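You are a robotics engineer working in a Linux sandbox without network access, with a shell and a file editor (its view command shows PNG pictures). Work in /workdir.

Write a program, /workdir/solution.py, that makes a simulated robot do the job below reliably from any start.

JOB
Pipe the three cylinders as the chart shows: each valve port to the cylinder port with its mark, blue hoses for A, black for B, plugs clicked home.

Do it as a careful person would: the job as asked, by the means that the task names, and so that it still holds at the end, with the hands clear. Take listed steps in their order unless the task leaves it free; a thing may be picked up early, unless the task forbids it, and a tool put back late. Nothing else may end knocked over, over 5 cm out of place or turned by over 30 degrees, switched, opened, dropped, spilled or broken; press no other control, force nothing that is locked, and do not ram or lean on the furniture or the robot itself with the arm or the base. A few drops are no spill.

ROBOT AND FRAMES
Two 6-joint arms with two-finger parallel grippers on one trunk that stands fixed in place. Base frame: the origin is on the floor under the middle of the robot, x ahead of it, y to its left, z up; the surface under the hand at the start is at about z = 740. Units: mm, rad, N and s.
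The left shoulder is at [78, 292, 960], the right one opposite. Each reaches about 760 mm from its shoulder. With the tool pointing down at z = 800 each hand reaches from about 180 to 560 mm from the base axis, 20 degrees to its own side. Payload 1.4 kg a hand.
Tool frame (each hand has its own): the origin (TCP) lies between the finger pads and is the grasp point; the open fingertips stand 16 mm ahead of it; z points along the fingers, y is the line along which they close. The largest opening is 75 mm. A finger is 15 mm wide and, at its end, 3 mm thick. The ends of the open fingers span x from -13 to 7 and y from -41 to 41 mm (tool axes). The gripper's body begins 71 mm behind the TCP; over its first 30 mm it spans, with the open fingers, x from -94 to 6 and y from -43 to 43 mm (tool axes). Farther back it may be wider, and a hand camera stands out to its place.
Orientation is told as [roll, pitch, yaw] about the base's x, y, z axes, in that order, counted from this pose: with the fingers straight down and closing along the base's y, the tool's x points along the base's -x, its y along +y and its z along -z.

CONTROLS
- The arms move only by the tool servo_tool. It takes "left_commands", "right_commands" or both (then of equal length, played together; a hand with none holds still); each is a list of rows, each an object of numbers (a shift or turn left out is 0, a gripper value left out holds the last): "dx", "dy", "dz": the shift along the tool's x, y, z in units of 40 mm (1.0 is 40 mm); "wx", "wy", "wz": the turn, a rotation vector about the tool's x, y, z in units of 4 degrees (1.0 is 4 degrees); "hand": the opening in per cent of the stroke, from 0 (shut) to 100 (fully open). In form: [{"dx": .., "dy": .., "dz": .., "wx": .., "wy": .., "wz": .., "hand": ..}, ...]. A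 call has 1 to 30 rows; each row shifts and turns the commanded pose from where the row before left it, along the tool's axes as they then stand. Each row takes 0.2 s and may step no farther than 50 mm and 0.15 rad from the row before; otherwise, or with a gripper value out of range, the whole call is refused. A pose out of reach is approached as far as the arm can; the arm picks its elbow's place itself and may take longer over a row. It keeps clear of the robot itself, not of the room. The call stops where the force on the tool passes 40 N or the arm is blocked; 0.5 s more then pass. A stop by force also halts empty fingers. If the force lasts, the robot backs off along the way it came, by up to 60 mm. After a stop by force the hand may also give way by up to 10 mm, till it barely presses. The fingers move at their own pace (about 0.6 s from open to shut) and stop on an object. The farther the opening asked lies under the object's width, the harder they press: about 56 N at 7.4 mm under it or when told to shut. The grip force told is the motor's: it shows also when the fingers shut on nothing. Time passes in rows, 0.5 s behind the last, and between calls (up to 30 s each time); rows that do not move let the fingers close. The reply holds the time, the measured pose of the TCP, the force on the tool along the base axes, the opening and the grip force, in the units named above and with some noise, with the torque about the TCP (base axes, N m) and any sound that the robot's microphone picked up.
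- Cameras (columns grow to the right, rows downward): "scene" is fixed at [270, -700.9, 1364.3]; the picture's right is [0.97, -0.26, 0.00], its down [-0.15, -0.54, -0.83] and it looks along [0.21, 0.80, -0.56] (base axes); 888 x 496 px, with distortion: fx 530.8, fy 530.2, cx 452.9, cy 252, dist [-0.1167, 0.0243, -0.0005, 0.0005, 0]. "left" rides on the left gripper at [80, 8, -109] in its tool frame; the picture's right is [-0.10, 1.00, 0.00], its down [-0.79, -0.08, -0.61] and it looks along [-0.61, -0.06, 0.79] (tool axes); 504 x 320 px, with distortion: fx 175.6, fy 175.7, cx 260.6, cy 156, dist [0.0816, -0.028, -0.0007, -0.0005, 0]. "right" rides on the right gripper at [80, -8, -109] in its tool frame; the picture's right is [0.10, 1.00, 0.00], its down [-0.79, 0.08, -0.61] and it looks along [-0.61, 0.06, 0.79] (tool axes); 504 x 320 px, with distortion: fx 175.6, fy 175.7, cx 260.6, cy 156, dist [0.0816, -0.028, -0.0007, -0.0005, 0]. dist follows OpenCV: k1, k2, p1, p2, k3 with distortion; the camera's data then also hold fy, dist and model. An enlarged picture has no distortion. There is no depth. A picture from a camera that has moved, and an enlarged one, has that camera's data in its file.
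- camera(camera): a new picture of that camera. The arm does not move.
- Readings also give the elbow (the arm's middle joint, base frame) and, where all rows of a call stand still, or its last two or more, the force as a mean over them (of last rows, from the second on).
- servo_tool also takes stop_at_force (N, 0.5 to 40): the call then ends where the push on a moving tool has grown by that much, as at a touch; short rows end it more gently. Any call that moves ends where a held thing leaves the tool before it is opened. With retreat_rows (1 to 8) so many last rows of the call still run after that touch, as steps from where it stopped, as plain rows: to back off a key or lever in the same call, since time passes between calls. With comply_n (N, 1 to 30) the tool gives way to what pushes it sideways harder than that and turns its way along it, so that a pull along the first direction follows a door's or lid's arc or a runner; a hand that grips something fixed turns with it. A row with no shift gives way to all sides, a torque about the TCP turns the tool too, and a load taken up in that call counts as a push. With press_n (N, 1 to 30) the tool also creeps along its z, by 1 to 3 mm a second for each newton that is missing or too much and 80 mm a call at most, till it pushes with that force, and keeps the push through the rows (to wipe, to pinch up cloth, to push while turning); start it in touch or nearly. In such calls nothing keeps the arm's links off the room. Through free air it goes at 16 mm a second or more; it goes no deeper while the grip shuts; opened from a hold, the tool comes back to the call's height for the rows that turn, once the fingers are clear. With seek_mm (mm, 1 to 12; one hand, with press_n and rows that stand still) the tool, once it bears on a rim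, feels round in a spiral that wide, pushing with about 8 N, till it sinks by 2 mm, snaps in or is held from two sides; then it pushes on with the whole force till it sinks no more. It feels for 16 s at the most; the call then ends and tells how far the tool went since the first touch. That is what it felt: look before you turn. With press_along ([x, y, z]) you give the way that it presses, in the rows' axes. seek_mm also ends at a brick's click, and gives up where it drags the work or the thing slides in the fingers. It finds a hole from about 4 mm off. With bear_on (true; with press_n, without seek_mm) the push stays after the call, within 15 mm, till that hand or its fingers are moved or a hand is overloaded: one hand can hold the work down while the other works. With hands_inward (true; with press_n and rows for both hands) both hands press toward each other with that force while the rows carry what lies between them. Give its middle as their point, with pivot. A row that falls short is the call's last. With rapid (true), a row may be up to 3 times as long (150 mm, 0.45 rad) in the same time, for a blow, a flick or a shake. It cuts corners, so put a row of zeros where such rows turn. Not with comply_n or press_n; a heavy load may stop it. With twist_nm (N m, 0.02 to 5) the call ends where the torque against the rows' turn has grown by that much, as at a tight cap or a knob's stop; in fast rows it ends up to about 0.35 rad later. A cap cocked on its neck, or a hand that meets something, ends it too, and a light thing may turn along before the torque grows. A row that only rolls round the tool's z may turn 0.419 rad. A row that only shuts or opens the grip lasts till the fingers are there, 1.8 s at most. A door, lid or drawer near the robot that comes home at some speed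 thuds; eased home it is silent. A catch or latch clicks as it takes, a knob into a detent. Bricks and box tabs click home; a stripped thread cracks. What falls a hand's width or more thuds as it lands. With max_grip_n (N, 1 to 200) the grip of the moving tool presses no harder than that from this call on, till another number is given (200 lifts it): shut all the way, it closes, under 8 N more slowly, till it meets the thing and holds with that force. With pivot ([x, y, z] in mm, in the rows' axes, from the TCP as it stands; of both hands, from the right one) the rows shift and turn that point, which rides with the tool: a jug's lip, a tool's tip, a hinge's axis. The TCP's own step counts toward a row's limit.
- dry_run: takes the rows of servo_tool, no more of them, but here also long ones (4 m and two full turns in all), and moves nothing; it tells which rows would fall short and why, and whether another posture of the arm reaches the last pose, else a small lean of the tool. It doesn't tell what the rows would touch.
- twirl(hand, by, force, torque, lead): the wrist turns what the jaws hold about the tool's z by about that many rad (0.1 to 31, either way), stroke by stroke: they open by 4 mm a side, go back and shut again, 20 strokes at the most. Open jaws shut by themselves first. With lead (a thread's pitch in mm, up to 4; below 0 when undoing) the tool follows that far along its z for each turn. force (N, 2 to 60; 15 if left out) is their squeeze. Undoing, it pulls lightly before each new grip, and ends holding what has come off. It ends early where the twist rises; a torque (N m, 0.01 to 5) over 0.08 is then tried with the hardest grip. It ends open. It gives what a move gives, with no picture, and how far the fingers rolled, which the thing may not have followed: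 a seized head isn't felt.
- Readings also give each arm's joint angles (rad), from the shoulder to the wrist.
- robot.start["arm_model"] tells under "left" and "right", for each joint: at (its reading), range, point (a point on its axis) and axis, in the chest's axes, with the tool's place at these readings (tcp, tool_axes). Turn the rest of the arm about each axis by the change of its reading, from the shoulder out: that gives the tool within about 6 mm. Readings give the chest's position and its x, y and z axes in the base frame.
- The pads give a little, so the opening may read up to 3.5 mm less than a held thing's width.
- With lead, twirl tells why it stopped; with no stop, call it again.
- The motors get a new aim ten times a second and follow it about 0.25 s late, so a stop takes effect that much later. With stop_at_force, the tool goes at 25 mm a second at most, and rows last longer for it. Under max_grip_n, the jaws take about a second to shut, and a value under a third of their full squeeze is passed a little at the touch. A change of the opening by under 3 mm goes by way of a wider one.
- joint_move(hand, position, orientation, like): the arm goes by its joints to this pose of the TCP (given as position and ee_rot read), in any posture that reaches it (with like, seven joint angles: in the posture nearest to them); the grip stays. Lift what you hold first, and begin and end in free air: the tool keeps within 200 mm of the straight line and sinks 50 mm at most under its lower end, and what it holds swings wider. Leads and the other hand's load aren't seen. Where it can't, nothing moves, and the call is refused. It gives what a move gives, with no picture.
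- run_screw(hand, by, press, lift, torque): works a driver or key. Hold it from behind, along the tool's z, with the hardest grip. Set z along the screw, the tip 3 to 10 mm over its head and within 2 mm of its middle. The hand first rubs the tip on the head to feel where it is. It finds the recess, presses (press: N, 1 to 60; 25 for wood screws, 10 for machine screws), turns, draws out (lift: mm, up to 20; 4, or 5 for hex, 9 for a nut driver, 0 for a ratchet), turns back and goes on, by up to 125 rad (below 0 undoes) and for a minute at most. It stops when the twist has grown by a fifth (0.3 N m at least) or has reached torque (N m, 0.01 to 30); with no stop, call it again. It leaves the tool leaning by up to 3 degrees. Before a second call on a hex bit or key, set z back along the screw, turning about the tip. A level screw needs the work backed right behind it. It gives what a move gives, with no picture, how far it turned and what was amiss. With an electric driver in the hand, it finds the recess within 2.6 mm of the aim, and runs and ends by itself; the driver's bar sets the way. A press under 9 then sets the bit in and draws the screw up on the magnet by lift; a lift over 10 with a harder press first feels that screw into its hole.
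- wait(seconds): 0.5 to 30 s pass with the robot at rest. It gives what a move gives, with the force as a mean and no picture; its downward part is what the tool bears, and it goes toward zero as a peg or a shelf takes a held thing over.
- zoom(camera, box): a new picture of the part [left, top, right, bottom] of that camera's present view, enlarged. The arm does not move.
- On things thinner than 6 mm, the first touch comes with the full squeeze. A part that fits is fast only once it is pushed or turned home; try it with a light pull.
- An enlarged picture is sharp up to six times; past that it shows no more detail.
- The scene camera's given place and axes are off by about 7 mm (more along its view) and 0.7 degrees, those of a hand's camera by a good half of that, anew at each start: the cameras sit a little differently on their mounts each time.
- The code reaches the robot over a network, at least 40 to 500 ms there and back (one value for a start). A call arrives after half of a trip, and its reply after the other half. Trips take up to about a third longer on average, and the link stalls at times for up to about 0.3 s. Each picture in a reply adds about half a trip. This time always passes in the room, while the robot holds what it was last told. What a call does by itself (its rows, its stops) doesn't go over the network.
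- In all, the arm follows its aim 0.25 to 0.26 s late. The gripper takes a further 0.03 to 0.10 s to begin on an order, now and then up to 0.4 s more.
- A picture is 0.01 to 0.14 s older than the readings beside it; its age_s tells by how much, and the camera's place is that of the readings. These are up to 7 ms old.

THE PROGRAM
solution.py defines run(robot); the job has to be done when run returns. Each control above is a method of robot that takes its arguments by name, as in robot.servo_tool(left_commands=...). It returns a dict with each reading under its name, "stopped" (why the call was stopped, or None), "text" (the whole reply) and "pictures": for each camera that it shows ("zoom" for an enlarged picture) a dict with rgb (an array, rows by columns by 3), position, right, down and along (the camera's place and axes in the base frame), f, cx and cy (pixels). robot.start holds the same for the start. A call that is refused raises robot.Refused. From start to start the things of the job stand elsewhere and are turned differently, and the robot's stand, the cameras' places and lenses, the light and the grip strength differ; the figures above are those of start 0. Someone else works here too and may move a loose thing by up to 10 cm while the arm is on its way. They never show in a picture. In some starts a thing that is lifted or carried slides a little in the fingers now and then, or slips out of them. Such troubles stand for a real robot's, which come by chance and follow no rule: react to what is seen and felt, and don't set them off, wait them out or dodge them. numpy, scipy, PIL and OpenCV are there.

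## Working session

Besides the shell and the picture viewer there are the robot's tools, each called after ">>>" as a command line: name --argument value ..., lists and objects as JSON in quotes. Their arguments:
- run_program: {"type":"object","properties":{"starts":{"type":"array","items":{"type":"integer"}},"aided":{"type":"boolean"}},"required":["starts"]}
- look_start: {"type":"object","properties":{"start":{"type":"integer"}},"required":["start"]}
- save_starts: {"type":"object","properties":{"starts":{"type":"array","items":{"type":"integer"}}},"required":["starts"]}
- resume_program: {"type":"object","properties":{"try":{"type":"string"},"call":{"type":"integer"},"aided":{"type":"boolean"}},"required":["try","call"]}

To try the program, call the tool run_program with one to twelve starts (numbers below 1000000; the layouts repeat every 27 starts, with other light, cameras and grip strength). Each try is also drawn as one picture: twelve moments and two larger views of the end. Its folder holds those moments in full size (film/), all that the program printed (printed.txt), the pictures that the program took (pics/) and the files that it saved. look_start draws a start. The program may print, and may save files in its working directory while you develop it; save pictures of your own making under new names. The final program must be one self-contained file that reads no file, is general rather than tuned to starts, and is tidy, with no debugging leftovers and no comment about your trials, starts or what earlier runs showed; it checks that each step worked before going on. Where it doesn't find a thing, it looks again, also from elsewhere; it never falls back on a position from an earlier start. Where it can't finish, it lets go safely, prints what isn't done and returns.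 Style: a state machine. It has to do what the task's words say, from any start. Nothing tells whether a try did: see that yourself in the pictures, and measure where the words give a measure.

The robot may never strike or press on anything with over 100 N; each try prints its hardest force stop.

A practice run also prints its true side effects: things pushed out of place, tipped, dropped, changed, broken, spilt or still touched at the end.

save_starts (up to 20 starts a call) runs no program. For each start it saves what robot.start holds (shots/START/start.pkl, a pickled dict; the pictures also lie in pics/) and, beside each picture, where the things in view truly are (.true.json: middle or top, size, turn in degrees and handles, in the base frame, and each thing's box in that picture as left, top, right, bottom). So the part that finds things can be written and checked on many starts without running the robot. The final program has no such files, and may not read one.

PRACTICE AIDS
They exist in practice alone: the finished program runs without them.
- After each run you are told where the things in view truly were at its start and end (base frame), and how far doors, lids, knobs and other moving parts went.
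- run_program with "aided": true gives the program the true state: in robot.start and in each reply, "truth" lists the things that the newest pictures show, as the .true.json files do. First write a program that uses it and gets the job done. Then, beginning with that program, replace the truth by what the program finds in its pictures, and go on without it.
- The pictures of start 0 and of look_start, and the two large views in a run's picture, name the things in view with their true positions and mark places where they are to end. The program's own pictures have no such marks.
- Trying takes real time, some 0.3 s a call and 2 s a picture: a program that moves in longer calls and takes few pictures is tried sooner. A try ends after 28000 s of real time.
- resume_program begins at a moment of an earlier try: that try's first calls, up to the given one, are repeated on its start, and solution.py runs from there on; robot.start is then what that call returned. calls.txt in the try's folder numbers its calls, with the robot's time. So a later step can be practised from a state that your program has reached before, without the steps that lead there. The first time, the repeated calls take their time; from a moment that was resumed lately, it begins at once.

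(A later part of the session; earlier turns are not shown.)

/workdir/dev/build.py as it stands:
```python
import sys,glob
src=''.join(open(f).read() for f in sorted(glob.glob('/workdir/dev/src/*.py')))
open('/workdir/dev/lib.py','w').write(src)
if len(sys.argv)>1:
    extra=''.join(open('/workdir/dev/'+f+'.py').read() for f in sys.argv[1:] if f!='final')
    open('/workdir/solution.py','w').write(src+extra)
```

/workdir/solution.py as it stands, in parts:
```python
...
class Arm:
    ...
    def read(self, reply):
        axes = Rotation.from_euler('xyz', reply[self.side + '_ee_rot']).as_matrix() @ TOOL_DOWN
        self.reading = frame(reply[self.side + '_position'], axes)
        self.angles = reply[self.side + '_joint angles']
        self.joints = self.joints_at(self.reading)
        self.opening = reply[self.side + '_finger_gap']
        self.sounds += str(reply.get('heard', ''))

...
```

```bash
cd /workdir/dev; cat src/g_job.py
```

```text
# ---------------------------------------------------------------- the job

STEM = STEM_TIP - HEX_END
STAND_OFF = 18.0
FOREMOST_HOLD = 1.0
SURE_PLUG = 0.8
MAX_TROUBLES = 14
MAX_MOVES = 30
SURVEY_TILES = {STROKE: ((0, 0, 176, 112), (164, 0, 340, 112), (328, 0, 504, 112), (172, 84, 348, 196)),
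                0: ((60, 84, 250, 205), (270, 84, 460, 205))}
SURVEY_PLACES = ((-225, 20, 275), (-205, 200, 245), (-205, -200, 245), (-170, 90, 200), (-170, -90, 200))
CALIBRATION_VIEWS = (((-90, 280, 150), 0, 30, (0, 272, 50)), ((-130, 300, 160), 55, 25, (0, 344, 50)),
                     ((-150, 80, 170), -65, 30, (0, 0, 60)), ((-60, 50, 130), 0, 30, (0, 50, 60)))
MAX_TRIES = 7


def name(port):
    return ' '.join(port)


class Piping:
    """A state machine: each state does one step, checks it and returns the next state."""

    def __init__(self, robot):
        self.robot, self.random = robot, np.random.default_rng(0)
        self.arms = [Arm(robot, side) for side in ('right', 'left')]
        self.arm = self.arms[1]
        self.plugged, self.unseated, self.tugged = set(), set(), False
        self.plugs, self.familiar, self.hoses, self.misses, self.tables = [], [], [], [], []
        self.planner, self.move, self.overview, self.held, self.home, self.tries = None, None, None, None, None, 0
        self.offset, self.fumbles, self.troubles = np.zeros(3), 0, 0

    def run(self):
        state = self.calibrate
        while state is not None:
            try:
                state = state()
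            except (Trouble, self.robot.Refused) as trouble:
                print(f'{state.__name__}: {trouble}')
                self.troubles += 1
                state = self.recover if self.troubles < MAX_TROUBLES + 5 else None
            if state in (self.calibrate, self.survey) and (self.troubles >= MAX_TROUBLES or len(self.misses) >= MAX_MOVES):
                state = None
        self.finish()

    # ---- moves

    def anchored(self, pose):
        """The pose, drawn in as far as a held plug's hose needs if its other end is plugged."""
        if self.held is None or other_port(self.move.port) not in self.plugged:
            return pose
        way = carried(pose @ self.held, -X * BOOT_END) - carried(home_pose(other_port(self.move.port)), -X * BOOT_END)
        return shifted(pose, -unit(way) * max(np.linalg.norm(way) - HOSE_REACH, 0))

    def travel(self, goal, opening=None):
        """Takes the working arm to the goal, by way of higher places if the straight way is not clear."""
        arm, room = self.arm, Room(self.plugged)
        arm.take_up_aim()
        arm.correction = np.eye(4)
        start, width = arm.pose(), max(arm.opening, opening or 0)
        margin = min(15, room.clearance(arm, start, width), room.clearance(arm, goal, width)) - 2
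        first, last = (self.anchored(frame((min(pose[0, 3], -120), pose[1, 3], max(pose[2, 3], 150)), pose[:3, :3]))
                       for pose in (start, goal))
        drawn_in = shifted(start, [-25, 40 * arm.sign, 60])
        for detour in ([], [last], [first], [first, last], [shifted(start, 50 * Z), shifted(goal, 50 * Z)], [drawn_in]):
            if all(arm.solve(pose, margin=0.05) is not None for pose in detour):
                passed = [arm.pose(joints) for joints in arm.path([*detour, goal], 15)]
                if all(room.clearance(arm, pose, width) > margin
                       and pose[2, 3] > min(start[2, 3], goal[2, 3]) - 15 for pose in passed):
                    return self.go(*detour, goal, opening=opening)
        raise Trouble(f'the {arm.side} arm has no clear way')

    def go(self, *poses, **manner):
        if not self.arm.move(*poses, **manner):
            self.tugged |= self.arm.towing and self.arm.opening > 2 and bool(self.plugged)
            raise Trouble(f'the {self.arm.side} arm did not get there: {self.arm.hindrance}')

    def steer(self, goal, point, tolerance, step):
        """Moves until a point of the tool is on the line along which it has to go on."""
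        for _ in range(5):
            self.go(goal, step=step)
            miss = carried(self.arm.pose(), point) - carried(goal, point)
            if np.linalg.norm(miss * ([0.3, 1, 1] if self.held is not None else [1, 1, 0.3])) < tolerance:
                break

    def close_on(self, grasp, depth=2):
        """From above the thing: goes down until the fingertips touch the table, and shuts them."""
        arm = self.arm
        self.steer(grasp.pose(22), np.zeros(3), 1.2, step=20)
        arm.move(grasp.pose(-depth), step=9, learn=False)
        arm.push(grasp.pose(grasp.rise(16) - grasp.rise(grasp.opening()) - depth), -Z, [2] * 4, opening=0)

    def let_go(self, retreat):
        self.arm.ease()
        self.arm.set_fingers(26)
        self.held, self.arm.towing, self.fumbles = None, False, 0
        self.arm.move(retreat, step=18, learn=False)

    def check_grip(self):
        if self.arm.opening < 12:
            raise Trouble('the plug slipped from the fingers')

    def park(self):
        arm = self.arm
        self.travel(inverse(arm.rig()) @ frame((240, arm.sign * 420, 990), tool_axes(0, 0.25)), STROKE)

    def switch_to(self, arm):
        """Parks the working arm and goes on with this one, whose aim a stop of the other may have reset."""
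        if arm is not self.arm:
            self.park()
            self.arm, arm.aim_known = arm, False

    def look_at_rig(self, pose, point):
        self.travel(pose, STROKE)
        pictures = [Picture(self.arm), close_up(self.arm, point, 3)]
        return locate(self.arm, pictures, rig_edges(self.plugged), self.random)

    def examine(self, plug, rounds):
        """The plug as a close-up shows it; None if there is none, or only one that is home in its port."""
        plug = examine(self.arm, plug, self.random, rounds)
        if plug is None or any(np.linalg.norm((plug.pose() - home_pose(port))[:3, 3]) < 16 for port in self.plugged):
            return None
        return plug

    # ---- states

    def calibrate(self):
        """Each arm finds its own fingers, then the rig, and looks at it from several sides."""
        for arm, other in (self.arms, self.arms[::-1]):
            if len(arm.calibration.views) >= 3:
                continue
            self.switch_to(arm)
            if not arm.calibration.views:
                find_fingers(arm, Picture(arm), self.random)
                if other.calibration.views:
                    arm.calibration.expect(slice(0, 4), other.calibration.values[:4], [10, 10, 6, 0.02])
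            mirror = np.array([1, arm.sign, 1])
            poses = [frame(mirror * place, tool_axes(0, 0.4)) for place in (
                (-110, 90, 230), (-150, 60, 220), (-120, 200, 220), (-130, -40, 230), (-70, 130, 230))]
            if not any(arm.solve(pose) is not None and self.look_at_rig(pose, [0, pose[1, 3], 60]) for pose in poses):
                raise Trouble('the rig is not in sight')
            for place, heading, tilt, point in CALIBRATION_VIEWS:
                pose = frame(mirror * place, tool_axes(np.radians(heading * arm.sign), np.radians(tilt)))
                if arm.solve(pose) is not None:
                    self.look_at_rig(pose, mirror * point)
            if len(arm.calibration.views) < 3:
                raise Trouble('the rig was made out in too few views')
        return self.survey

    def survey(self):
        """Maps the table, from another place each time, until there is a move to make."""
        if len(self.plugged) == len(PORTS) or self.tugged:
            return self.inspect
        if len(self.tables) == len(SURVEY_PLACES):
            raise Trouble('no plug can be taken')
        place = np.array(SURVEY_PLACES[len(self.tables)]) * [1, self.arm.sign, 1]
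        for arm, tilt in ((arm, tilt) for arm in sorted(self.arms, key=lambda arm: arm is not self.arm)
                          for tilt in (0.12, 0.2, 0.3)):
            pose = frame(place, tool_axes(0.1 * arm.sign, tilt))
            if arm.solve(pose) is not None and (abs(place[1]) < 50 or arm.sign * place[1] > 0):
                break
        else:
            raise Trouble('no arm reaches the place to look from')
        self.switch_to(arm)
        self.travel(pose, STROKE)
        pictures = [Picture(arm)] + [Picture(arm, box) for box in SURVEY_TILES[STROKE]]
        locate(arm, pictures, rig_edges(self.plugged), self.random)
        arm.set_fingers(0)
        pictures += [Picture(arm, box) for box in SURVEY_TILES[0]]
        if not self.tables:
            self.familiar, self.plugs = self.plugs, []
        self.tables.append(
            TableMap([(picture, arm.camera(picture.joints)) for picture in pictures[::-1]], (-330, -560), (20, 560)))
        return self.count

    def unseen(self, colour):
        """How many loose plugs of this colour have not been found."""
        return (sum(colour_of(port) == colour for port in PORTS if port not in self.plugged)
                - sum(plug.colour == colour for plug in self.plugs))

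    def count(self):
        """Finds the loose plugs on the newest map; takes a closer look at what only may be one."""
        arm, table, looks = self.arm, self.tables[-1], 0
        fitted = [Plug(colour_of(port), table.spot(home_pose(port)[:3, 3]), 0) for port in self.plugged]
        for plug in sorted(table.plugs('blue', self.random) + table.plugs('black', self.random),
                           key=lambda plug: -plug.score):
            if self.unseen(plug.colour) > 0 and plug.score > 0.4 and looks < 10 and stands_apart(plug, self.plugs + fitted):
                known = next((old for old in self.familiar if likeness(old, plug) > 0.98), None)
                if known is not None:
                    plug = replace(plug, height=known.height, dip=known.dip)
                elif plug.score < SURE_PLUG:
                    looks += 1
                    view, spine = View(arm), carried(inverse(arm.camera()) @ plug.pose(), np.outer((-22, 0, 27), X))
                    if not view.shows(view.pixels(spine), 0).all():
                        arm.set_fingers(STROKE * (arm.opening < STROKE / 2))
                    plug = self.examine(plug, rounds=1)
                if plug is not None and stands_apart(plug, self.plugs):
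                    self.plugs.append(plug)
        return self.plan

    def plan(self):
        """Works out which ends belong together and chooses the next move."""
        hoses, loops = [], find_loops(self.tables[0], self.plugged)
        for colour in COLOURS.values():
            ends = [plug for plug in self.plugs if plug.colour == colour] + [
                port for port in self.plugged if colour_of(port) == colour and other_port(port) not in self.plugged]
            hoses += find_hoses(self.tables, colour, ends, self.unseen(colour), self.hoses, loops)
        self.planner = Planner(self.arms, self.plugged, self.tables[0], self.plugs, hoses, loops, self.misses)
        self.move = self.planner.choose(may_drag=len(self.tables) > 1)
        if self.move is None:
            return self.survey
        self.hoses, self.tables = remembered(hoses, self.hoses), []
        self.misses.append(self.move.grasp)
        self.switch_to(self.move.grasp.arm)
        self.travel(self.move.grasp.pose(HOVER), self.move.grasp.opening())
        self.overview = Picture(self.arm)
        locate(self.arm, [self.overview], rig_edges(self.plugged), self.random, least=130)
        return self.pick if self.move.port else self.drag

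    def drag(self):
        """Takes a hose, and lifts it until its plug comes to lie where it can be taken."""
        arm, piece = self.arm, self.move.grasp.plug
        table = TableMap([(self.overview, arm.camera(self.overview.joints))], (-330, -560), (20, 560))
        grasp = replace(self.move.grasp, plug=table.centred(piece))
        if not grasp.fits(self.planner.room):
            grasp = self.planner.grasp(grasp.plug, arm, not grasp.forward(), ANY_TILT)
            if grasp is None:
                raise Trouble('there is no room to take the hose')
            self.go(grasp.pose(HOVER), opening=grasp.opening())
        self.close_on(grasp, depth=4)
        if arm.opening > 6.5:
            raise Trouble(f'the fingers shut to {arm.opening:.0f} mm, not on one hose')
        top, down = map(self.move.grasp.carrying, (self.move.landing, self.move.spot))
        arm.towing = True
        arm.move(grasp.pose(45), top, learn=False)
        arm.move(down, learn=False)
        self.let_go(shifted(down, HOVER * Z))
        return self.survey

    def pick(self):
        """Looks at the plug from close by, takes it and lifts it."""
        arm, grasp = self.arm, self.move.grasp
        plug = self.examine(grasp.plug, rounds=4)
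        if plug is None:
            raise Trouble('the plug is not where it was seen')
        grasp = replace(grasp, plug=plug)
        if not grasp.fits(self.planner.room):
            grasp = self.planner.grasp(plug, arm, not grasp.forward(), (grasp.tilt,))
        if grasp is None:
            raise Trouble('there is no room to take the plug')
        if (grasp.swing, grasp.lean) != (self.move.grasp.swing, self.move.grasp.lean):
            arm.move(grasp.pose(HOVER), opening=grasp.opening())
        self.close_on(grasp)
        if not 13 < arm.opening < 18.2:
            raise Trouble(f'the fingers shut to {arm.opening:.0f} mm, not on the plug alone')
        self.held, arm.towing = grasp.held(), True
        self.go(self.anchored(grasp.pose(HOVER)))
        self.check_grip()
        return self.lay_down if self.move.spot else self.hoist if self.move.landing else self.align

    def hoist(self):
        """Lifts the plug until its hose hangs free of all that lay over it, then lays the hose back on top.
        The far plug comes down slowly, so that the table stops its swing near the middle."""
        arm, landing = self.arm, self.move.landing
        rise, arc = hoisting(self.move.grasp, landing)
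        self.hoses = [hose for hose in self.hoses if self.move.grasp.plug not in hose.ends]
        self.go(*rise, learn=False)
        arm.towing = False
        self.go(arc[0], step=2.2, learn=False)
        self.go(*arc[1:], step=16, learn=False)
        self.check_grip()
        self.hoses.append(Hose((self.move.grasp.plug, landing), None, NO_LINK))
        arm.towing = True
        return self.align

    def lay_down(self):
        """Lays the held plug on the chosen spot, to be taken anew."""
        spot = self.move.grasp.at(self.move.spot)
        self.travel(self.anchored(spot.pose(50)))
        self.arm.move(spot.pose(2), step=18, learn=False)
        self.let_go(shifted(self.arm.pose(), HOVER * Z))
        self.relink(self.move.spot)
        return self.survey

    def relink(self, end):
        """Notes where the plug that was taken is now."""
        for hose in self.hoses:
            hose.ends = tuple(end if old is self.move.grasp.plug else old for old in hose.ends)

    def sight(self, learn=True):
        """Sees how the held plug sits in the fingers, and where the hand is before the rig."""
        arm = self.arm
        self.check_grip()
        close = close_up(arm, carried(arm.pose() @ self.held, 5 * X), 5.5)
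        hidden, close.hidden = close.hidden, np.zeros_like(close.hidden)
        for doubt in (spread([4.5, 0.8, 3], [3, 8, 2]), spread([6, 1, 4], [3, 15, 3])):
            held, agreement = fit_plug(close, arm.true_mount(), self.move.grasp.plug.colour, self.held, doubt, self.random)
            if agreement > PLUG_AGREEMENT:
                break
        else:
            raise Trouble('the plug is not made out in the fingers')
        self.held, close.hidden = unrolled(held, self.held), hidden
        pictures = [Picture(arm), close_up(arm, PORTS[self.move.port], 2.2), close]
        for picture in pictures:
            picture.hide(carried(inverse(arm.true_mount()) @ self.held, grid((-45, 16), (-10, 10), (-10, 10))))
        return locate(arm, pictures, rig_edges(self.plugged), self.random, learn)

    def aim(self):
        """Chooses how the held plug is to lie in its port."""
        self.home = insertion(self.arm, self.move.port, self.held, Room(self.plugged))
        if self.home is None or inverse(self.held)[0, 3] > FOREMOST_HOLD:
            raise Trouble(f'the plug sits too badly in the fingers for {name(self.move.port)}')

    def tool_at(self, depth):
        """The tool's pose with the stem so deep in the port."""
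        return self.home @ frame(X * (depth - STEM)) @ inverse(self.held)

    def tip(self):
        """Where the stem's tip is, from the mouth of the port."""
        return carried(self.arm.pose() @ self.held, X * STEM_TIP) - PORTS[self.move.port]

    def align(self):
        """Brings the plug before its port, and sees exactly how both lie."""
        self.aim()
        self.travel(self.anchored(shifted(self.tool_at(-STAND_OFF), [-35, 0, 35])))
        for gap in (STAND_OFF, STAND_OFF + 20):
            self.steer(self.tool_at(-gap), np.zeros(3), 5, step=15)
            if self.sight():
                self.aim()
                self.tries, self.offset = 0, 0.6 * Z
                return self.enter
        raise Trouble('the rig is not made out from before the port')

    def enter(self):
        """Slides the stem into the bore, and looks whether it is in. If it has met the rim instead,
        the next aim allows for how far off it was."""
        arm, correction = self.arm, self.arm.correction
        arm.sounds = ''
        self.steer(shifted(self.tool_at(-4), self.offset), carried(self.held, X * STEM_TIP), 0.8, step=7)
        arm.move(shifted(self.tool_at(9), self.offset), step=3.5, learn=False)
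        arm.push(shifted(self.tool_at(11), self.offset), X, (2, 4, 5, 5))
        seen, tip = self.sight(learn=False), self.tip()
        arm.correction = correction
        if 'snap' in arm.sounds or seen and tip[0] > 4 and np.linalg.norm(tip[1:]) < 2.5:
            return self.press
        miss = seen * tip + self.random.normal(0, 0.3 * self.tries, 3)
        self.offset = np.clip(self.offset - 0.55 * miss, -9, 9) * [0, 1, 1]
        return self.back_out

    def back_out(self):
        self.arm.move(shifted(self.arm.pose(), -X * (max(self.tip()[0], 0) + 14)), step=7, learn=False)
        self.arm.take_up_aim()
        self.tries += 1
        if self.tries >= MAX_TRIES:
            raise Trouble(f'the plug does not go into {name(self.move.port)}')
        self.aim()
        return self.enter

    def press(self):
        """Pushes the plug, harder each time, until it is heard to snap home."""
        arm = self.arm
        for force in (24, 28):
            arm.push(shifted(self.tool_at(STEM + 2), self.offset / 2), X, [*np.arange(8, force + 1, 2), force])
            arm.push(arm.pose(), X, (8, 2))
            if 'snap' in arm.sounds:
                return self.release
        self.tries += 2
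        return self.back_out

    def release(self):
        self.plugged.add(self.move.port)
        self.relink(self.move.port)
        self.let_go(shifted(self.arm.pose(), [-12, 0, 60]))
        return self.confirm

    def confirm(self):
        """Sees that the plug has stayed in its port."""
        if np.isinf(protrusion(self.arm, self.move.port, self.random)):
            self.plugged.remove(self.move.port)
            raise Trouble(f'the plug has come out of {name(self.move.port)}')
        self.misses, self.troubles = [], 0
        return self.survey

    def inspect(self):
        """Looks at every port once more, in case a later move has drawn a plug out."""
        for arm in sorted(self.arms, key=lambda arm: arm is not self.arm):
            self.switch_to(arm)
            for across in arm.sign * np.array([70, 270]):
                pose = frame((-110, across, 215), tool_axes(0, TILT))
                if arm.solve(pose) is not None and self.look_at_rig(pose, [0, across, 60]):
                    for port in sorted(port for port in self.plugged if abs(PORTS[port][1] - across) < 80):
                        gap = protrusion(arm, port, self.random)
                        self.unseated.discard(port)
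                        if np.isinf(gap):
                            self.plugged.remove(port)
                            return self.survey
                        if gap > 4.5:
                            self.unseated.add(port)
                            self.move = Move(Grasp(arm, Plug(colour_of(port), PORTS[port][:2] - [HEX_END + gap, 0], 0)), port)
                            return self.reseat
        self.tugged = False
        return None if len(self.plugged) == len(PORTS) else self.survey

    def reseat(self):
        """Takes a plug that has been drawn partly out of its port, and pushes it home again."""
        arm, grasp, self.troubles = self.arm, self.move.grasp, self.troubles + 1
        pose = shifted(grasp.pose(), Z * (PORTS[self.move.port][2] - PLUG_HEIGHT))
        self.travel(shifted(pose, [-10, 0, 45]), 26)
        locate(arm, [Picture(arm), close_up(arm, PORTS[self.move.port], 2.2)], rig_edges(self.plugged), self.random)
        self.steer(shifted(pose, 25 * Z), np.zeros(3), 1.2, step=10)
        self.steer(pose, np.zeros(3), 1.2, step=7)
        arm.set_fingers(0)
        if 13 < arm.opening < 18.2:
            arm.push(shifted(pose, X * (PORTS[self.move.port][0] - HEX_END + 2 - grasp.plug.place[0])), X, [*range(2, 25, 2), 24])
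            arm.push(arm.pose(), X, (8, 2))
        self.let_go(shifted(arm.pose(), [-12, 0, 60]))
        return self.survey

    def recover(self):
        """Frees the hand, a held plug being laid on the table first, and starts over from a fresh look."""
        arm, pose = self.arm, self.arm.pose()
        self.tables, self.plugs, self.fumbles = [], [], self.fumbles + 1
        if self.held is not None and arm.opening > 12 and self.fumbles < 4:
            grasp, plug = self.move.grasp, pose @ self.held
            move = self.planner.handover(grasp.plug, self.move.port, [grasp]) if self.fumbles == 1 else None
            below = Plug(grasp.plug.colour, np.clip(plug[:2, 3], *OPEN_TABLE), np.arctan2(plug[1, 0], plug[0, 0]))
            self.move.spot = below if self.fumbles > 1 else grasp.plug if move is None else move.spot
            if pose[0, 3] > -70 and pose[2, 3] > 40:
                arm.move(shifted(pose, -30 * X), step=10, learn=False)
            return self.lay_down
        if pose[2, 3] < HOVER or arm.towing:
            up = pose[:3, :3] @ [-np.sin(TILT), 0, -np.cos(TILT)]
            retreats = [shifted(pose, HOVER * up + aside) for aside in (0, [-15, 30 * arm.sign, 0], [-40, 70 * arm.sign, 0])]
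            self.let_go(next((retreat for retreat in retreats if arm.solve(retreat, margin=0.05) is not None), pose))
        self.fumbles = 0
        return self.calibrate

    def finish(self):
        """Takes both hands clear and tells what is left."""
        try:
            self.park()
        except (Trouble, self.robot.Refused) as trouble:
            print(f'finish: {trouble}')
        left = [name(port) for port in PORTS if port not in self.plugged - self.unseated]
        print('Not done: no plug is home in ' + ', '.join(left) if left else 'All six hoses are piped.')


def run(robot):
    Piping(robot).run()
```

```bash
cd /workdir/dev; cp -r src src_bak8; python3 build.py hooks lim; cat hooks.py; cat st.py; python3 -c "import ast;ast.parse(open('/workdir/solution.py').read())"; nproc; df -h /workdir | tail -1
```

```text
# ======== development hooks
import os as _os, pickle as _pk, sys as _sys, time as _time
np.set_printoptions(precision=1, suppress=True, linewidth=170)
_J=[None];_CPU={};_N=[0];_T0=_time.time();_CALLS=[0];_MOV=[];_TRUTH=[None]
_print=print
def print(*a,**k):
    with open('dev.txt','a') as f: _print(*a,file=f)
def note(kind,**kw):
    _os.makedirs('rec',exist_ok=True);_pk.dump(dict(kind=kind,call=_CALLS[0],**kw),open('rec/%04d_%s.pkl'%(_N[0],kind),'wb'));_N[0]+=1
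class Spy:
    def __init__(s,r):
        s.r=r;s.start=r.start;s.Refused=r.Refused;s.last=None;note('start',start=r.start)
    def __getattr__(s,name):
        def f(**kw):
            s.last=getattr(s.r,name)(**kw);_CALLS[0]+=1
            if s.last.get('stopped') or 'out of reach' in s.last['text']: print('   !',_CALLS[0],name,str(s.last.get('stopped'))[:75],[l[:170] for l in s.last['text'].split('\n') if 'out of reach' in l])
            ex=[k for k in s.last if not k.startswith(('left','right','chest','stop','text','time','pictures','truth','taken')) and 'times' not in k]
            if ex: print('   extra',_CALLS[0],{k:s.last[k] for k in ex})
            return s.last
        return f
def _who():
    f=_sys._getframe(2)
    while f.f_code.co_name in('protrusion','<setcomp>','close_up','examine','sight','_ex','<listcomp>'): f=f.f_back
    return f.f_code.co_name
_pi=Picture.__init__
def _init(s,arm,box=None):
    _pi(s,arm,box);r=arm.robot.last;d=dict(list(r['pictures'].values())[0]);d['rgb']=cv2.imencode('.png',d['rgb'])[1]
    s.no=_N[0];s.truth=r.get('truth')
    note('pic',side=arm.side,box=box,data=d,opening=arm.opening,angles=arm.angles,corr=arm.correction,values=arm.calibration.values,cov=arm.calibration.covariance,by=_who(),truth=s.truth,plugged=set(_J[0].plugged),held=_J[0].held,port=_J[0].move and _J[0].move.port,colour=_J[0].move and _J[0].move.grasp.plug.colour,other={a.side:(a.calibration.values,) for a in _J[0].arms})
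Picture.__init__=_init
_fit=Edges.fit;_Q=[]
def _f(s,*a,**k):
    r=_fit(s,*a,**k);_Q.append((r[2],round(float(r[3]),2)));return r
Edges.fit=_f
_loc=locate
def locate(arm,pictures,*a,**k):
    _Q.clear();arm.correction=np.eye(4);pred=arm.calibration.predict(arm,pictures[0].joints)[0];ok=_loc(arm,pictures,*a,**k);r=arm.camera(pictures[0].joints) if ok else None
    tw=None if r is None else twist_between(pred,r)*[1,1,1,57.3,57.3,57.3]
    note('loc',nos=[p.no for p in pictures],camera=r,values=arm.calibration.values,corr=arm.correction)
    print('   loc',pictures[0].no,_who(),arm.side,max(_Q,key=lambda q:q[0]*q[1]),tw);return ok
_play=Arm.play
def _p(s,aims,opening=None):
    q0=s.joints;r=_play(s,aims,opening);_MOV.append(dict(side=s.side,q0=q0,aims=np.array(aims),q=s.joints,ok=r,known=s.aim_known,call=_CALLS[0],by=_sys._getframe(1).f_code.co_name,lag=s.lag,droop=s.droop));return r
Arm.play=_p

def _fmt(e): return '%s(%.0f,%.0f,%.0f|%.2f)'%(e.colour[:3],*e.place,np.degrees(e.heading),e.score) if isinstance(e,Plug) else e[0][0]+e[1]
def _wrap(n):
    f=getattr(Piping,n)
    def g(s):
        c=_CALLS[0];t=_time.time()
        if n in('pick','align','recover','drag','enter'): print(n,'call',c,'pic',_N[0])
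        t=_time.process_time()
        try: r=f(s)
        finally: _CPU[n]=_CPU.get(n,0)+_time.process_time()-t
        if n=='count': print('   count',len(s.plugs),'unseen',s.unseen('blue'),s.unseen('black'))
        if n=='release': print('HOME',_fmt(s.move.port),'tries',s.tries,'n',len(s.plugged))
        if n=='pick': print('   gap',s.arm.opening)
        return r
    g.__name__=n;setattr(Piping,n,g)
for _n in 'calibrate survey count drag hoist plan pick lay_down align enter back_out press release confirm inspect reseat recover'.split(): _wrap(_n)
_ch=Planner.choose
def choose(s,*a,**k):
    t=_time.time();hoses=s.hoses;m=_ch(s,*a,**k);F=lambda e:'?' if e is None else _fmt(e)
    note('plan',hoses=[(h.ends,h.route,h.margin) for h in hoses] and [([(e.colour,e.place,e.heading,e.score,e.height,e.dip) if isinstance(e,Plug) else e for e in h.ends],h.route,h.margin) for h in hoses],args=(a,k))
    if m is None: print('PLAN none',len(_J[0].tables),'pic',_N[0])
    else: print('PLAN %.0fs'%(_time.time()-t),m.grasp.arm.side,_fmt(m.grasp.plug),'sw %.0f ln %.0f t %.0f gc %.1f'%(np.degrees(m.grasp.swing),np.degrees(m.grasp.lean),np.degrees(m.grasp.tilt),m.grasp.cost),'->',_fmt(m.port) if m.port else 'DRAG',m.spot and _fmt(m.spot),'c %.0f'%m.cost,'' if m.landing is None else 'land '+_fmt(m.landing),'pic',_N[0])
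    print('   links',*['%s-%s:%.0f'%(*map(F,h.ends),h.margin) for h in hoses]);return m
Planner.choose=choose
_push=Arm.push
def _pu(s,pose,d,forces,**k):
    r=_push(s,pose,d,forces,**k);J=_J[0]
    if J.held is not None and d[0]: print('   push',forces[-1],carried(inverse(J.home)@s.pose()@J.held,X*STEM_TIP)-X*HEX_END,s.robot.last[s.side+'_force'],s.opening)
    return r
Arm.push=_pu
_steer=Piping.steer
def _st(s,goal,point,*a,**k):
    c=_CALLS[0];r=_steer(s,goal,point,*a,**k);print('   steer',_CALLS[0]-c,carried(s.arm.pose(),point)-carried(goal,point));return r
Piping.steer=_st
_fp=fit_plug
def fit_plug(picture,camera,colour,expected,doubt,random):
    r=_fp(picture,camera,colour,expected,doubt,random);w=_who();note('fit',no=picture.no,camera=camera,colour=colour,expected=expected,pose=r[0],score=r[1],by=w)
    print('   fit',w,picture.no,'%.2f'%r[1],twist_between(np.eye(4),inverse(expected)@r[0])*[1,1,1,57.3,57.3,57.3],_EX[0] if w in('count','pick') else '');return r
_exa=examine;_EX=['']
def _ex(arm,plug,*a):
    _EX[0]=_fmt(plug);return _exa(arm,plug,*a)
examine=_ex
_si=Piping.sight
def sight(s,**k):
    r=_si(s,**k);print('   tip',s.tip(),r);return r
Piping.sight=sight
_pr=protrusion
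def protrusion(arm,port,random):
    r=_pr(arm,port,random);print('   out',_fmt(port),'%.1f'%r)
    if r>4.5: print('seat: %s stands out %.0f'%(_fmt(port),r))
    return r
def run(robot):
    J=_J[0]=Piping(Spy(robot))
    try: J.run()
    except BaseException:
        import traceback;print(traceback.format_exc());_print(traceback.format_exc()[-600:])
    _pk.dump(_MOV,open('moves.pkl','wb'));print('CPU',{k:round(v) for k,v in _CPU.items()});print('END calls',_CALLS[0],'real %.0f'%(_time.time()-_T0));_print(len(J.plugged),'plugged')
import sys,glob,re,collections
# one line per start: sequence of outcomes
for d in sorted(glob.glob('/workdir/runs/%s*'%sys.argv[1])):
    out=[]
    for l in open(d+'/dev.txt'):
        if l.startswith('HOME'): w=l.split();out.append(w[1]+('' if w[3]=='0' else '('+w[3]+')'))
        elif l.startswith('PLAN none'): out.append('-')
        elif l.startswith('PLAN') and ' None c' not in l: out.append('D' if 'DRAG' in l else 'H')
        elif re.match(r'\w+: ',l) and not l.startswith('Not'): out.append('['+l.strip().replace('the ','')[:44]+']')
        elif 'Traceback' in l: out.append('CRASH')
        elif l.startswith('END'): out.append(l.strip()[4:])
    s=[];
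    for o in out:
        if s and s[-1][0]==o: s[-1][1]+=1
        else: s.append([o,1])
    t=' '.join(o+('x%d'%n if n>1 else '') for o,n in s);t=re.sub(r'(.{12,}?)\1{1,}',r'{\1}*',t)
    print(d.split('/')[-1],t)
2
/dev/vda        252G  8.5G   73G  11% /
```

>>> run_program --starts '[55,61,54,52,53,35,36,37,38,39]'

```text
start 55: the program ran to its end; ended at 1328 s after 792 calls; force stops 0; side effects: none; picture: runs/036_start55/film.png
truly, at the start (base frame, mm): blue air hose middle [255.0, -138.0, 743.0]; blue hose plug middle [257.0, 90.0, 748.0], turned -1.0 degrees; blue hose plug middle [253.0, -367.0, 748.0], turned 179.0 degrees; black air hose middle [286.0, 19.0, 743.0]; black hose plug middle [274.0, 248.0, 748.0], turned 3.0 degrees; black hose plug middle [298.0, -209.0, 748.0], turned -177.0 degrees; blue air hose middle [346.0, -244.0, 743.0]; blue hose plug middle [336.0, -16.0, 748.0], turned 3.0 degrees; blue hose plug middle [357.0, -472.0, 748.0], turned -177.0 degrees; black air hose middle [369.0, -47.0, 743.0]; black hose plug middle [380.0, 181.0, 748.0], turned -3.0 degrees; black hose plug middle [359.0, -275.0, 748.0], turned 179.0 degrees; blue air hose middle [438.0, -198.0, 743.0]; blue hose plug middle [440.0, 30.0, 748.0], turned 0.0 degrees; blue hose plug middle [437.0, -427.0, 748.0], turned 180.0 degrees; black air hose middle [421.0, -83.0, 743.0]
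truly, at the end (base frame, mm): blue air hose middle [329.0, -227.0, 764.0]; blue hose plug middle [445.0, -300.0, 790.0], turned -90.0 degrees; blue hose plug middle [445.0, -157.0, 790.0], turned -90.0 degrees; black air hose middle [361.0, -165.0, 798.0]; black hose plug middle [495.0, -172.0, 868.0], turned -89.0 degrees; black hose plug middle [445.0, -119.0, 790.0], turned -90.0 degrees; blue air hose middle [365.0, -34.0, 792.0]; blue hose plug middle [495.0, -28.0, 868.0], turned -90.0 degrees; blue hose plug middle [445.0, -81.0, 790.0], turned -90.0 degrees; black air hose middle [358.0, 101.0, 759.0]; black hose plug middle [445.0, -43.0, 790.0], turned -90.0 degrees; black hose plug middle [445.0, 245.0, 790.0], turned -90.0 degrees; blue air hose middle [334.0, 45.0, 762.0]; blue hose plug middle [445.0, -5.0, 790.0], turned -90.0 degrees; blue hose plug middle [445.0, 100.0, 790.0], turned -90.0 degrees; black air hose middle [343.0, -319.0, 763.0]
12 plugged

start 61: the program ran to its end; ended at 1476 s after 829 calls; force stops 0; side effects: none; picture: runs/036_start61/film.png
truly, at the start (base frame, mm): blue air hose middle [273.0, -135.0, 743.0]; blue hose plug middle [309.0, 90.0, 748.0], turned -14.0 degrees; blue hose plug middle [267.0, -363.0, 748.0], turned -180.0 degrees; black air hose middle [258.0, -47.0, 743.0]; black hose plug middle [264.0, 182.0, 748.0], turned -4.0 degrees; black hose plug middle [252.0, -275.0, 748.0], turned 178.0 degrees; blue air hose middle [322.0, -147.0, 743.0]; blue hose plug middle [338.0, 81.0, 748.0], turned -8.0 degrees; blue hose plug middle [316.0, -375.0, 748.0], turned 178.0 degrees; black air hose middle [369.0, -11.0, 743.0]; black hose plug middle [383.0, 217.0, 748.0],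 turned -4.0 degrees; black hose plug middle [355.0, -239.0, 748.0], turned 176.0 degrees; blue air hose middle [376.0, -128.0, 743.0]; blue hose plug middle [370.0, 100.0, 749.0], turned 2.0 degrees; blue hose plug middle [376.0, -357.0, 748.0], turned 179.0 degrees; black air hose middle [430.0, -57.0, 743.0]
truly, at the end (base frame, mm): blue air hose middle [365.0, -10.0, 793.0]; blue hose plug middle [495.0, 22.0, 868.0], turned -90.0 degrees; blue hose plug middle [445.0, -31.0, 790.0], turned -90.0 degrees; black air hose middle [363.0, -114.0, 795.0]; black hose plug middle [495.0, -122.0, 868.0], turned -91.0 degrees; black hose plug middle [445.0, -69.0, 790.0], turned -90.0 degrees; blue air hose middle [337.0, 130.0, 763.0]; blue hose plug middle [445.0, 45.0, 790.0], turned -90.0 degrees; blue hose plug middle [445.0, 150.0, 790.0], turned -90.0 degrees; black air hose middle [356.0, 144.0, 770.0]; black hose plug middle [445.0, 295.0, 790.0], turned -89.0 degrees; black hose plug middle [445.0, 7.0, 790.0], turned -90.0 degrees; blue air hose middle [337.0, -173.0, 774.0]; blue hose plug middle [443.0, -250.0, 790.0], turned -87.0 degrees; blue hose plug middle [446.0, -107.0, 790.0], turned -90.0 degrees; black air hose middle [345.0, -267.0, 763.0]
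12 plugged

start 54: the program ran to its end; ended at 1975 s after 1115 calls; force stops 0; side effects: none; picture: runs/036_start54/film.png
truly, at the start (base frame, mm): blue air hose middle [307.0, 34.0, 743.0]; blue hose plug middle [314.0, 262.0, 748.0], turned -2.0 degrees; blue hose plug middle [299.0, -195.0, 748.0], turned 178.0 degrees; black air hose middle [342.0, 159.0, 743.0]; black hose plug middle [354.0, 387.0, 748.0], turned 0.0 degrees; black hose plug middle [287.0, -59.0, 748.0], turned 155.0 degrees; blue air hose middle [361.0, 1.0, 743.0]; blue hose plug middle [374.0, 230.0, 748.0], turned -4.0 degrees; blue hose plug middle [345.0, -227.0, 748.0], turned 176.0 degrees; black air hose middle [420.0, 103.0, 743.0]; black hose plug middle [434.0, 331.0, 748.0], turned -4.0 degrees; black hose plug middle [406.0, -125.0, 748.0], turned 176.0 degrees; blue air hose middle [430.0, -23.0, 743.0]; blue hose plug middle [443.0, 205.0, 748.0], turned -3.0 degrees; blue hose plug middle [417.0, -251.0, 748.0], turned 177.0 degrees; black air hose middle [470.0, 67.0, 743.0]
truly, at the end (base frame, mm): blue air hose middle [419.0, 120.0, 808.0]; blue hose plug middle [494.0, 70.0, 790.0], turned -91.0 degrees; blue hose plug middle [545.0, 122.0, 868.0], turned 91.0 degrees; black air hose middle [421.0, 15.0, 797.0]; black hose plug middle [495.0, 31.0, 790.0], turned -110.0 degrees; black hose plug middle [545.0, -22.0, 868.0], turned -89.0 degrees; blue air hose middle [379.0, 191.0, 763.0]; blue hose plug middle [495.0, 145.0, 790.0], turned -90.0 degrees; blue hose plug middle [495.0, 250.0, 790.0], turned -90.0 degrees; black air hose middle [399.0, 248.0, 772.0]; black hose plug middle [495.0, 107.0, 790.0], turned -90.0 degrees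; black hose plug middle [495.0, 395.0, 790.0], turned -90.0 degrees; blue air hose middle [379.0, -77.0, 764.0]; blue hose plug middle [496.0, -150.0, 790.0], turned -90.0 degrees; blue hose plug middle [495.0, -7.0, 790.0], turned -90.0 degrees; black air hose middle [394.0, -172.0, 763.0]
12 plugged

start 52: the program ran to its end; ended at 1606 s after 781 calls; force stops 0; side effects: none; picture: runs/036_start52/film.png
truly, at the start (base frame, mm): blue air hose middle [304.0, -76.0, 743.0]; blue hose plug middle [293.0, 151.0, 748.0], turned 8.0 degrees; blue hose plug middle [293.0, -304.0, 748.0], turned 175.0 degrees; black air hose middle [340.0, 37.0, 744.0]; black hose plug middle [371.0, 260.0, 748.0], turned 4.0 degrees; black hose plug middle [341.0, -186.0, 748.0], turned -165.0 degrees; blue air hose middle [347.0, 7.0, 743.0]; blue hose plug middle [326.0, 234.0, 748.0], turned 1.0 degrees; blue hose plug middle [365.0, -221.0, 748.0], turned -175.0 degrees; black air hose middle [408.0, 55.0, 743.0]; black hose plug middle [412.0, 284.0, 748.0], turned -1.0 degrees; black hose plug middle [402.0, -173.0, 748.0], turned 179.0 degrees; blue air hose middle [442.0, -36.0, 743.0]; blue hose plug middle [446.0, 192.0, 748.0], turned -1.0 degrees; blue hose plug middle [438.0, -265.0, 748.0], turned 179.0 degrees; black air hose middle [473.0, 82.0, 743.0]
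truly, at the end (base frame, mm): blue air hose middle [412.0, 64.0, 796.0]; blue hose plug middle [495.0, 19.0, 790.0], turned -90.0 degrees; blue hose plug middle [545.0, 72.0, 868.0], turned -89.0 degrees; black air hose middle [412.0, -68.0, 797.0]; black hose plug middle [495.0, -19.0, 790.0], turned -90.0 degrees; black hose plug middle [545.0, -72.0, 868.0], turned -90.0 degrees; blue air hose middle [379.0, -126.0, 765.0]; blue hose plug middle [496.0, -200.0, 790.0], turned -90.0 degrees; blue hose plug middle [495.0, -57.0, 790.0], turned -90.0 degrees; black air hose middle [398.0, 198.0, 774.0]; black hose plug middle [495.0, 57.0, 790.0], turned -90.0 degrees; black hose plug middle [495.0, 345.0, 790.0], turned -89.0 degrees; blue air hose middle [379.0, 145.0, 764.0]; blue hose plug middle [495.0, 95.0, 790.0], turned -90.0 degrees; blue hose plug middle [495.0, 200.0, 790.0], turned -90.0 degrees; black air hose middle [393.0, -218.0, 763.0]
12 plugged

start 53: the program ran to its end; ended at 1920 s after 996 calls; force stops 0; side effects: none; picture: runs/036_start53/film.png
truly, at the start (base frame, mm): blue air hose middle [307.0, -197.0, 743.0]; blue hose plug middle [309.0, 32.0, 748.0], turned 0.0 degrees; blue hose plug middle [306.0, -425.0, 748.0], turned 180.0 degrees; black air hose middle [335.0, -41.0, 743.0]; black hose plug middle [328.0, 187.0, 748.0], turned 2.0 degrees; black hose plug middle [341.0, -270.0, 748.0], turned -178.0 degrees; blue air hose middle [376.0, -176.0, 743.0]; blue hose plug middle [373.0, 52.0, 748.0], turned 1.0 degrees; blue hose plug middle [380.0, -405.0, 748.0], turned -179.0 degrees; black air hose middle [408.0, 20.0, 743.0]; black hose plug middle [398.0, 248.0, 748.0], turned 2.0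 degrees; black hose plug middle [418.0, -209.0, 748.0], turned -178.0 degrees; blue air hose middle [425.0, -167.0, 743.0]; blue hose plug middle [426.0, 61.0, 748.0], turned -4.0 degrees; blue hose plug middle [424.0, -395.0, 748.0], turned 177.0 degrees; black air hose middle [478.0, -93.0, 743.0]
truly, at the end (base frame, mm): blue air hose middle [413.0, -34.0, 797.0]; blue hose plug middle [545.0, -28.0, 868.0], turned -91.0 degrees; blue hose plug middle [495.0, -81.0, 790.0], turned -90.0 degrees; black air hose middle [414.0, -147.0, 797.0]; black hose plug middle [495.0, -119.0, 790.0], turned -90.0 degrees; black hose plug middle [545.0, -172.0, 868.0], turned -89.0 degrees; blue air hose middle [380.0, 58.0, 764.0]; blue hose plug middle [495.0, 100.0, 790.0], turned -90.0 degrees; blue hose plug middle [495.0, -5.0, 790.0], turned -90.0 degrees; black air hose middle [508.0, -286.0, 820.0]; black hose plug middle [495.0, -445.0, 790.0], turned -91.0 degrees; black hose plug middle [495.0, -195.0, 790.0], turned -90.0 degrees; blue air hose middle [385.0, -242.0, 766.0]; blue hose plug middle [495.0, -300.0, 790.0], turned -90.0 degrees; blue hose plug middle [495.0, -157.0, 790.0], turned -90.0 degrees; black air hose middle [399.0, 99.0, 773.0]
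12 plugged

start 35: the program ran to its end; ended at 1543 s after 875 calls; force stops 0; side effects: none; picture: runs/036_start35/film.png
truly, at the start (base frame, mm): blue air hose middle [324.0, -147.0, 743.0]; blue hose plug middle [297.0, 77.0, 748.0], turned 14.0 degrees; blue hose plug middle [298.0, -372.0, 748.0], turned 167.0 degrees; black air hose middle [319.0, -65.0, 744.0]; black hose plug middle [344.0, 155.0, 748.0], turned 11.0 degrees; black hose plug middle [295.0, -286.0, 748.0], turned -170.0 degrees; blue air hose middle [377.0, -78.0, 743.0]; blue hose plug middle [391.0, 151.0, 748.0], turned -3.0 degrees; blue hose plug middle [363.0, -306.0, 748.0], turned 176.0 degrees; black air hose middle [404.0, -5.0, 743.0]; black hose plug middle [399.0, 224.0, 748.0], turned 1.0 degrees; black hose plug middle [409.0, -233.0, 748.0], turned -179.0 degrees; blue air hose middle [446.0, -97.0, 743.0]; blue hose plug middle [444.0, 132.0, 748.0], turned 0.0 degrees; blue hose plug middle [448.0, -325.0, 748.0], turned -180.0 degrees; black air hose middle [486.0, -57.0, 743.0]
truly, at the end (base frame, mm): blue air hose middle [410.0, 6.0, 793.0]; blue hose plug middle [495.0, -31.0, 790.0], turned -90.0 degrees; blue hose plug middle [545.0, 22.0, 868.0], turned -90.0 degrees; black air hose middle [413.0, -116.0, 801.0]; black hose plug middle [496.0, -69.0, 790.0], turned 90.0 degrees; black hose plug middle [546.0, -122.0, 868.0], turned 90.0 degrees; blue air hose middle [382.0, 99.0, 766.0]; blue hose plug middle [495.0, 45.0, 790.0], turned -90.0 degrees; blue hose plug middle [495.0, 150.0, 790.0], turned -90.0 degrees; black air hose middle [394.0, -270.0, 764.0]; black hose plug middle [496.0, -395.0, 790.0], turned -90.0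 degrees; black hose plug middle [496.0, -145.0, 790.0], turned -90.0 degrees; blue air hose middle [379.0, -177.0, 765.0]; blue hose plug middle [496.0, -250.0, 790.0], turned -90.0 degrees; blue hose plug middle [496.0, -107.0, 790.0], turned -90.0 degrees; black air hose middle [400.0, 155.0, 764.0]
12 plugged

start 36: the program ran to its end; ended at 1264 s after 718 calls; force stops 0; side effects: none; picture: runs/036_start36/film.png
truly, at the start (base frame, mm): blue air hose middle [253.0, -151.0, 743.0]; blue hose plug middle [246.0, 77.0, 748.0], turned 2.0 degrees; blue hose plug middle [259.0, -380.0, 748.0], turned 180.0 degrees; black air hose middle [288.0, -25.0, 744.0]; black hose plug middle [333.0, 199.0, 748.0], turned -11.0 degrees; black hose plug middle [235.0, -247.0, 748.0], turned 165.0 degrees; blue air hose middle [327.0, -160.0, 743.0]; blue hose plug middle [327.0, 68.0, 748.0], turned 0.0 degrees; blue hose plug middle [327.0, -389.0, 748.0], turned -180.0 degrees; black air hose middle [376.0, -91.0, 743.0]; black hose plug middle [384.0, 137.0, 748.0], turned -2.0 degrees; black hose plug middle [368.0, -320.0, 748.0], turned 178.0 degrees; blue air hose middle [406.0, -200.0, 743.0]; blue hose plug middle [402.0, 29.0, 748.0], turned 1.0 degrees; blue hose plug middle [410.0, -428.0, 748.0], turned -179.0 degrees; black air hose middle [421.0, -110.0, 743.0]
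truly, at the end (base frame, mm): blue air hose middle [363.0, -85.0, 794.0]; blue hose plug middle [445.0, -131.0, 790.0], turned -90.0 degrees; blue hose plug middle [495.0, -78.0, 868.0], turned -89.0 degrees; black air hose middle [349.0, 51.0, 774.0]; black hose plug middle [445.0, -93.0, 790.0], turned -90.0 degrees; black hose plug middle [445.0, 195.0, 790.0], turned -90.0 degrees; blue air hose middle [331.0, -7.0, 764.0]; blue hose plug middle [445.0, -55.0, 790.0], turned -90.0 degrees; blue hose plug middle [445.0, 50.0, 790.0], turned -90.0 degrees; black air hose middle [344.0, -369.0, 764.0]; black hose plug middle [445.0, -495.0, 790.0], turned -91.0 degrees; black hose plug middle [445.0, -245.0, 790.0], turned -90.0 degrees; blue air hose middle [330.0, -273.0, 764.0]; blue hose plug middle [445.0, -350.0, 790.0], turned -90.0 degrees; blue hose plug middle [445.0, -207.0, 790.0], turned -90.0 degrees; black air hose middle [361.0, -214.0, 795.0]
12 plugged

start 37: the program ran to its end; ended at 1165 s after 685 calls; force stops 1, the hardest at 40 N; side effects: none; picture: runs/036_start37/film.png
truly, at the start (base frame, mm): blue air hose middle [302.0, -185.0, 744.0]; blue hose plug middle [256.0, 29.0, 748.0], turned -7.0 degrees; blue hose plug middle [354.0, -400.0, 748.0], turned 177.0 degrees; black air hose middle [272.0, -64.0, 743.0]; black hose plug middle [285.0, 165.0, 748.0], turned -3.0 degrees; black hose plug middle [254.0, -291.0, 748.0], turned 176.0 degrees; blue air hose middle [317.0, -89.0, 744.0]; blue hose plug middle [341.0, 138.0, 748.0], turned -6.0 degrees; blue hose plug middle [295.0, -316.0, 748.0], turned 176.0 degrees; black air hose middle [373.0, 74.0, 743.0]; black hose plug middle [380.0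, 303.0, 748.0], turned -2.0 degrees; black hose plug middle [366.0, -154.0, 748.0], turned 178.0 degrees; blue air hose middle [383.0, -68.0, 743.0]; blue hose plug middle [386.0, 160.0, 748.0], turned -2.0 degrees; blue hose plug middle [381.0, -297.0, 748.0], turned 180.0 degrees; black air hose middle [430.0, 48.0, 743.0]
truly, at the end (base frame, mm): blue air hose middle [365.0, 21.0, 794.0]; blue hose plug middle [445.0, -31.0, 790.0], turned -90.0 degrees; blue hose plug middle [495.0, 22.0, 868.0], turned -90.0 degrees; black air hose middle [361.0, -113.0, 797.0]; black hose plug middle [496.0, -122.0, 868.0], turned -91.0 degrees; black hose plug middle [446.0, -69.0, 790.0], turned -90.0 degrees; blue air hose middle [336.0, 122.0, 764.0]; blue hose plug middle [445.0, 45.0, 790.0], turned -90.0 degrees; blue hose plug middle [445.0, 150.0, 790.0], turned -90.0 degrees; black air hose middle [349.0, 150.0, 772.0]; black hose plug middle [445.0, 7.0, 790.0], turned -90.0 degrees; black hose plug middle [445.0, 295.0, 790.0], turned -90.0 degrees; blue air hose middle [330.0, -174.0, 765.0]; blue hose plug middle [446.0, -250.0, 790.0], turned -90.0 degrees; blue hose plug middle [446.0, -107.0, 790.0], turned -90.0 degrees; black air hose middle [344.0, -270.0, 764.0]
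12 plugged

start 38: the program ran to its end; ended at 1437 s after 741 calls; force stops 0; side effects: none; picture: runs/036_start38/film.png
truly, at the start (base frame, mm): blue air hose middle [296.0, -63.0, 743.0]; blue hose plug middle [297.0, 166.0, 748.0], turned 0.0 degrees; blue hose plug middle [295.0, -291.0, 748.0], turned 180.0 degrees; black air hose middle [344.0, 117.0, 744.0]; black hose plug middle [323.0, 345.0, 748.0], turned 5.0 degrees; black hose plug middle [364.0, -110.0, 748.0], turned -178.0 degrees; blue air hose middle [362.0, -4.0, 743.0]; blue hose plug middle [374.0, 224.0, 748.0], turned -2.0 degrees; blue hose plug middle [353.0, -232.0, 748.0], turned 179.0 degrees; black air hose middle [415.0, 51.0, 743.0]; black hose plug middle [422.0, 279.0, 748.0], turned -2.0 degrees; black hose plug middle [407.0, -177.0, 748.0], turned 178.0 degrees; blue air hose middle [425.0, -45.0, 743.0]; blue hose plug middle [444.0, 183.0, 748.0], turned -5.0 degrees; blue hose plug middle [406.0, -273.0, 748.0], turned 175.0 degrees; black air hose middle [476.0, 21.0, 743.0]
truly, at the end (base frame, mm): blue air hose middle [381.0, -136.0, 764.0]; blue hose plug middle [496.0, -200.0, 790.0], turned -90.0 degrees; blue hose plug middle [495.0, -57.0, 790.0], turned -90.0 degrees; black air hose middle [411.0, -70.0, 798.0]; black hose plug middle [495.0, -19.0, 790.0], turned -90.0 degrees; black hose plug middle [545.0, -72.0, 868.0], turned -90.0 degrees; blue air hose middle [415.0, 68.0, 795.0]; blue hose plug middle [545.0, 72.0, 868.0], turned -90.0 degrees; blue hose plug middle [495.0, 19.0, 790.0], turned -90.0 degrees; black air hose middle [399.0, 198.0, 773.0]; black hose plug middle [495.0, 57.0, 790.0], turned -90.0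 degrees; black hose plug middle [495.0, 345.0, 790.0], turned -89.0 degrees; blue air hose middle [380.0, 157.0, 763.0]; blue hose plug middle [495.0, 95.0, 790.0], turned -90.0 degrees; blue hose plug middle [495.0, 200.0, 790.0], turned -90.0 degrees; black air hose middle [393.0, -219.0, 764.0]
12 plugged

start 39: the program ran to its end; ended at 1424 s after 836 calls; force stops 0; side effects: none; picture: runs/036_start39/film.png
truly, at the start (base frame, mm): blue air hose middle [261.0, 48.0, 743.0]; blue hose plug middle [255.0, 276.0, 748.0], turned 1.0 degrees; blue hose plug middle [267.0, -181.0, 748.0], turned -179.0 degrees; black air hose middle [299.0, 48.0, 743.0]; black hose plug middle [292.0, 276.0, 748.0], turned 2.0 degrees; black hose plug middle [307.0, -181.0, 748.0], turned -178.0 degrees; blue air hose middle [340.0, -42.0, 743.0]; blue hose plug middle [330.0, 186.0, 748.0], turned 3.0 degrees; blue hose plug middle [350.0, -270.0, 748.0], turned -177.0 degrees; black air hose middle [365.0, 59.0, 743.0]; black hose plug middle [371.0, 288.0, 748.0], turned -2.0 degrees; black hose plug middle [359.0, -169.0, 748.0], turned 178.0 degrees; blue air hose middle [398.0, -29.0, 743.0]; blue hose plug middle [402.0, 200.0, 748.0], turned -1.0 degrees; blue hose plug middle [394.0, -257.0, 748.0], turned 179.0 degrees; black air hose middle [418.0, 60.0, 743.0]
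truly, at the end (base frame, mm): blue air hose middle [363.0, 68.0, 795.0]; blue hose plug middle [445.0, 19.0, 790.0], turned -90.0 degrees; blue hose plug middle [495.0, 72.0, 868.0], turned -90.0 degrees; black air hose middle [362.0, -66.0, 797.0]; black hose plug middle [445.0, -19.0, 790.0], turned -90.0 degrees; black hose plug middle [495.0, -72.0, 868.0], turned -91.0 degrees; blue air hose middle [331.0, 157.0, 763.0]; blue hose plug middle [445.0, 95.0, 790.0], turned -90.0 degrees; blue hose plug middle [445.0, 200.0, 790.0], turned -93.0 degrees; black air hose middle [343.0, -218.0, 763.0]; black hose plug middle [446.0, -345.0, 790.0], turned -90.0 degrees; black hose plug middle [446.0, -95.0, 790.0], turned -90.0 degrees; blue air hose middle [330.0, -125.0, 765.0]; blue hose plug middle [446.0, -200.0, 790.0], turned -90.0 degrees; blue hose plug middle [445.0, -57.0, 790.0], turned -90.0 degrees; black air hose middle [418.0, 229.0, 789.0]
12 plugged
```

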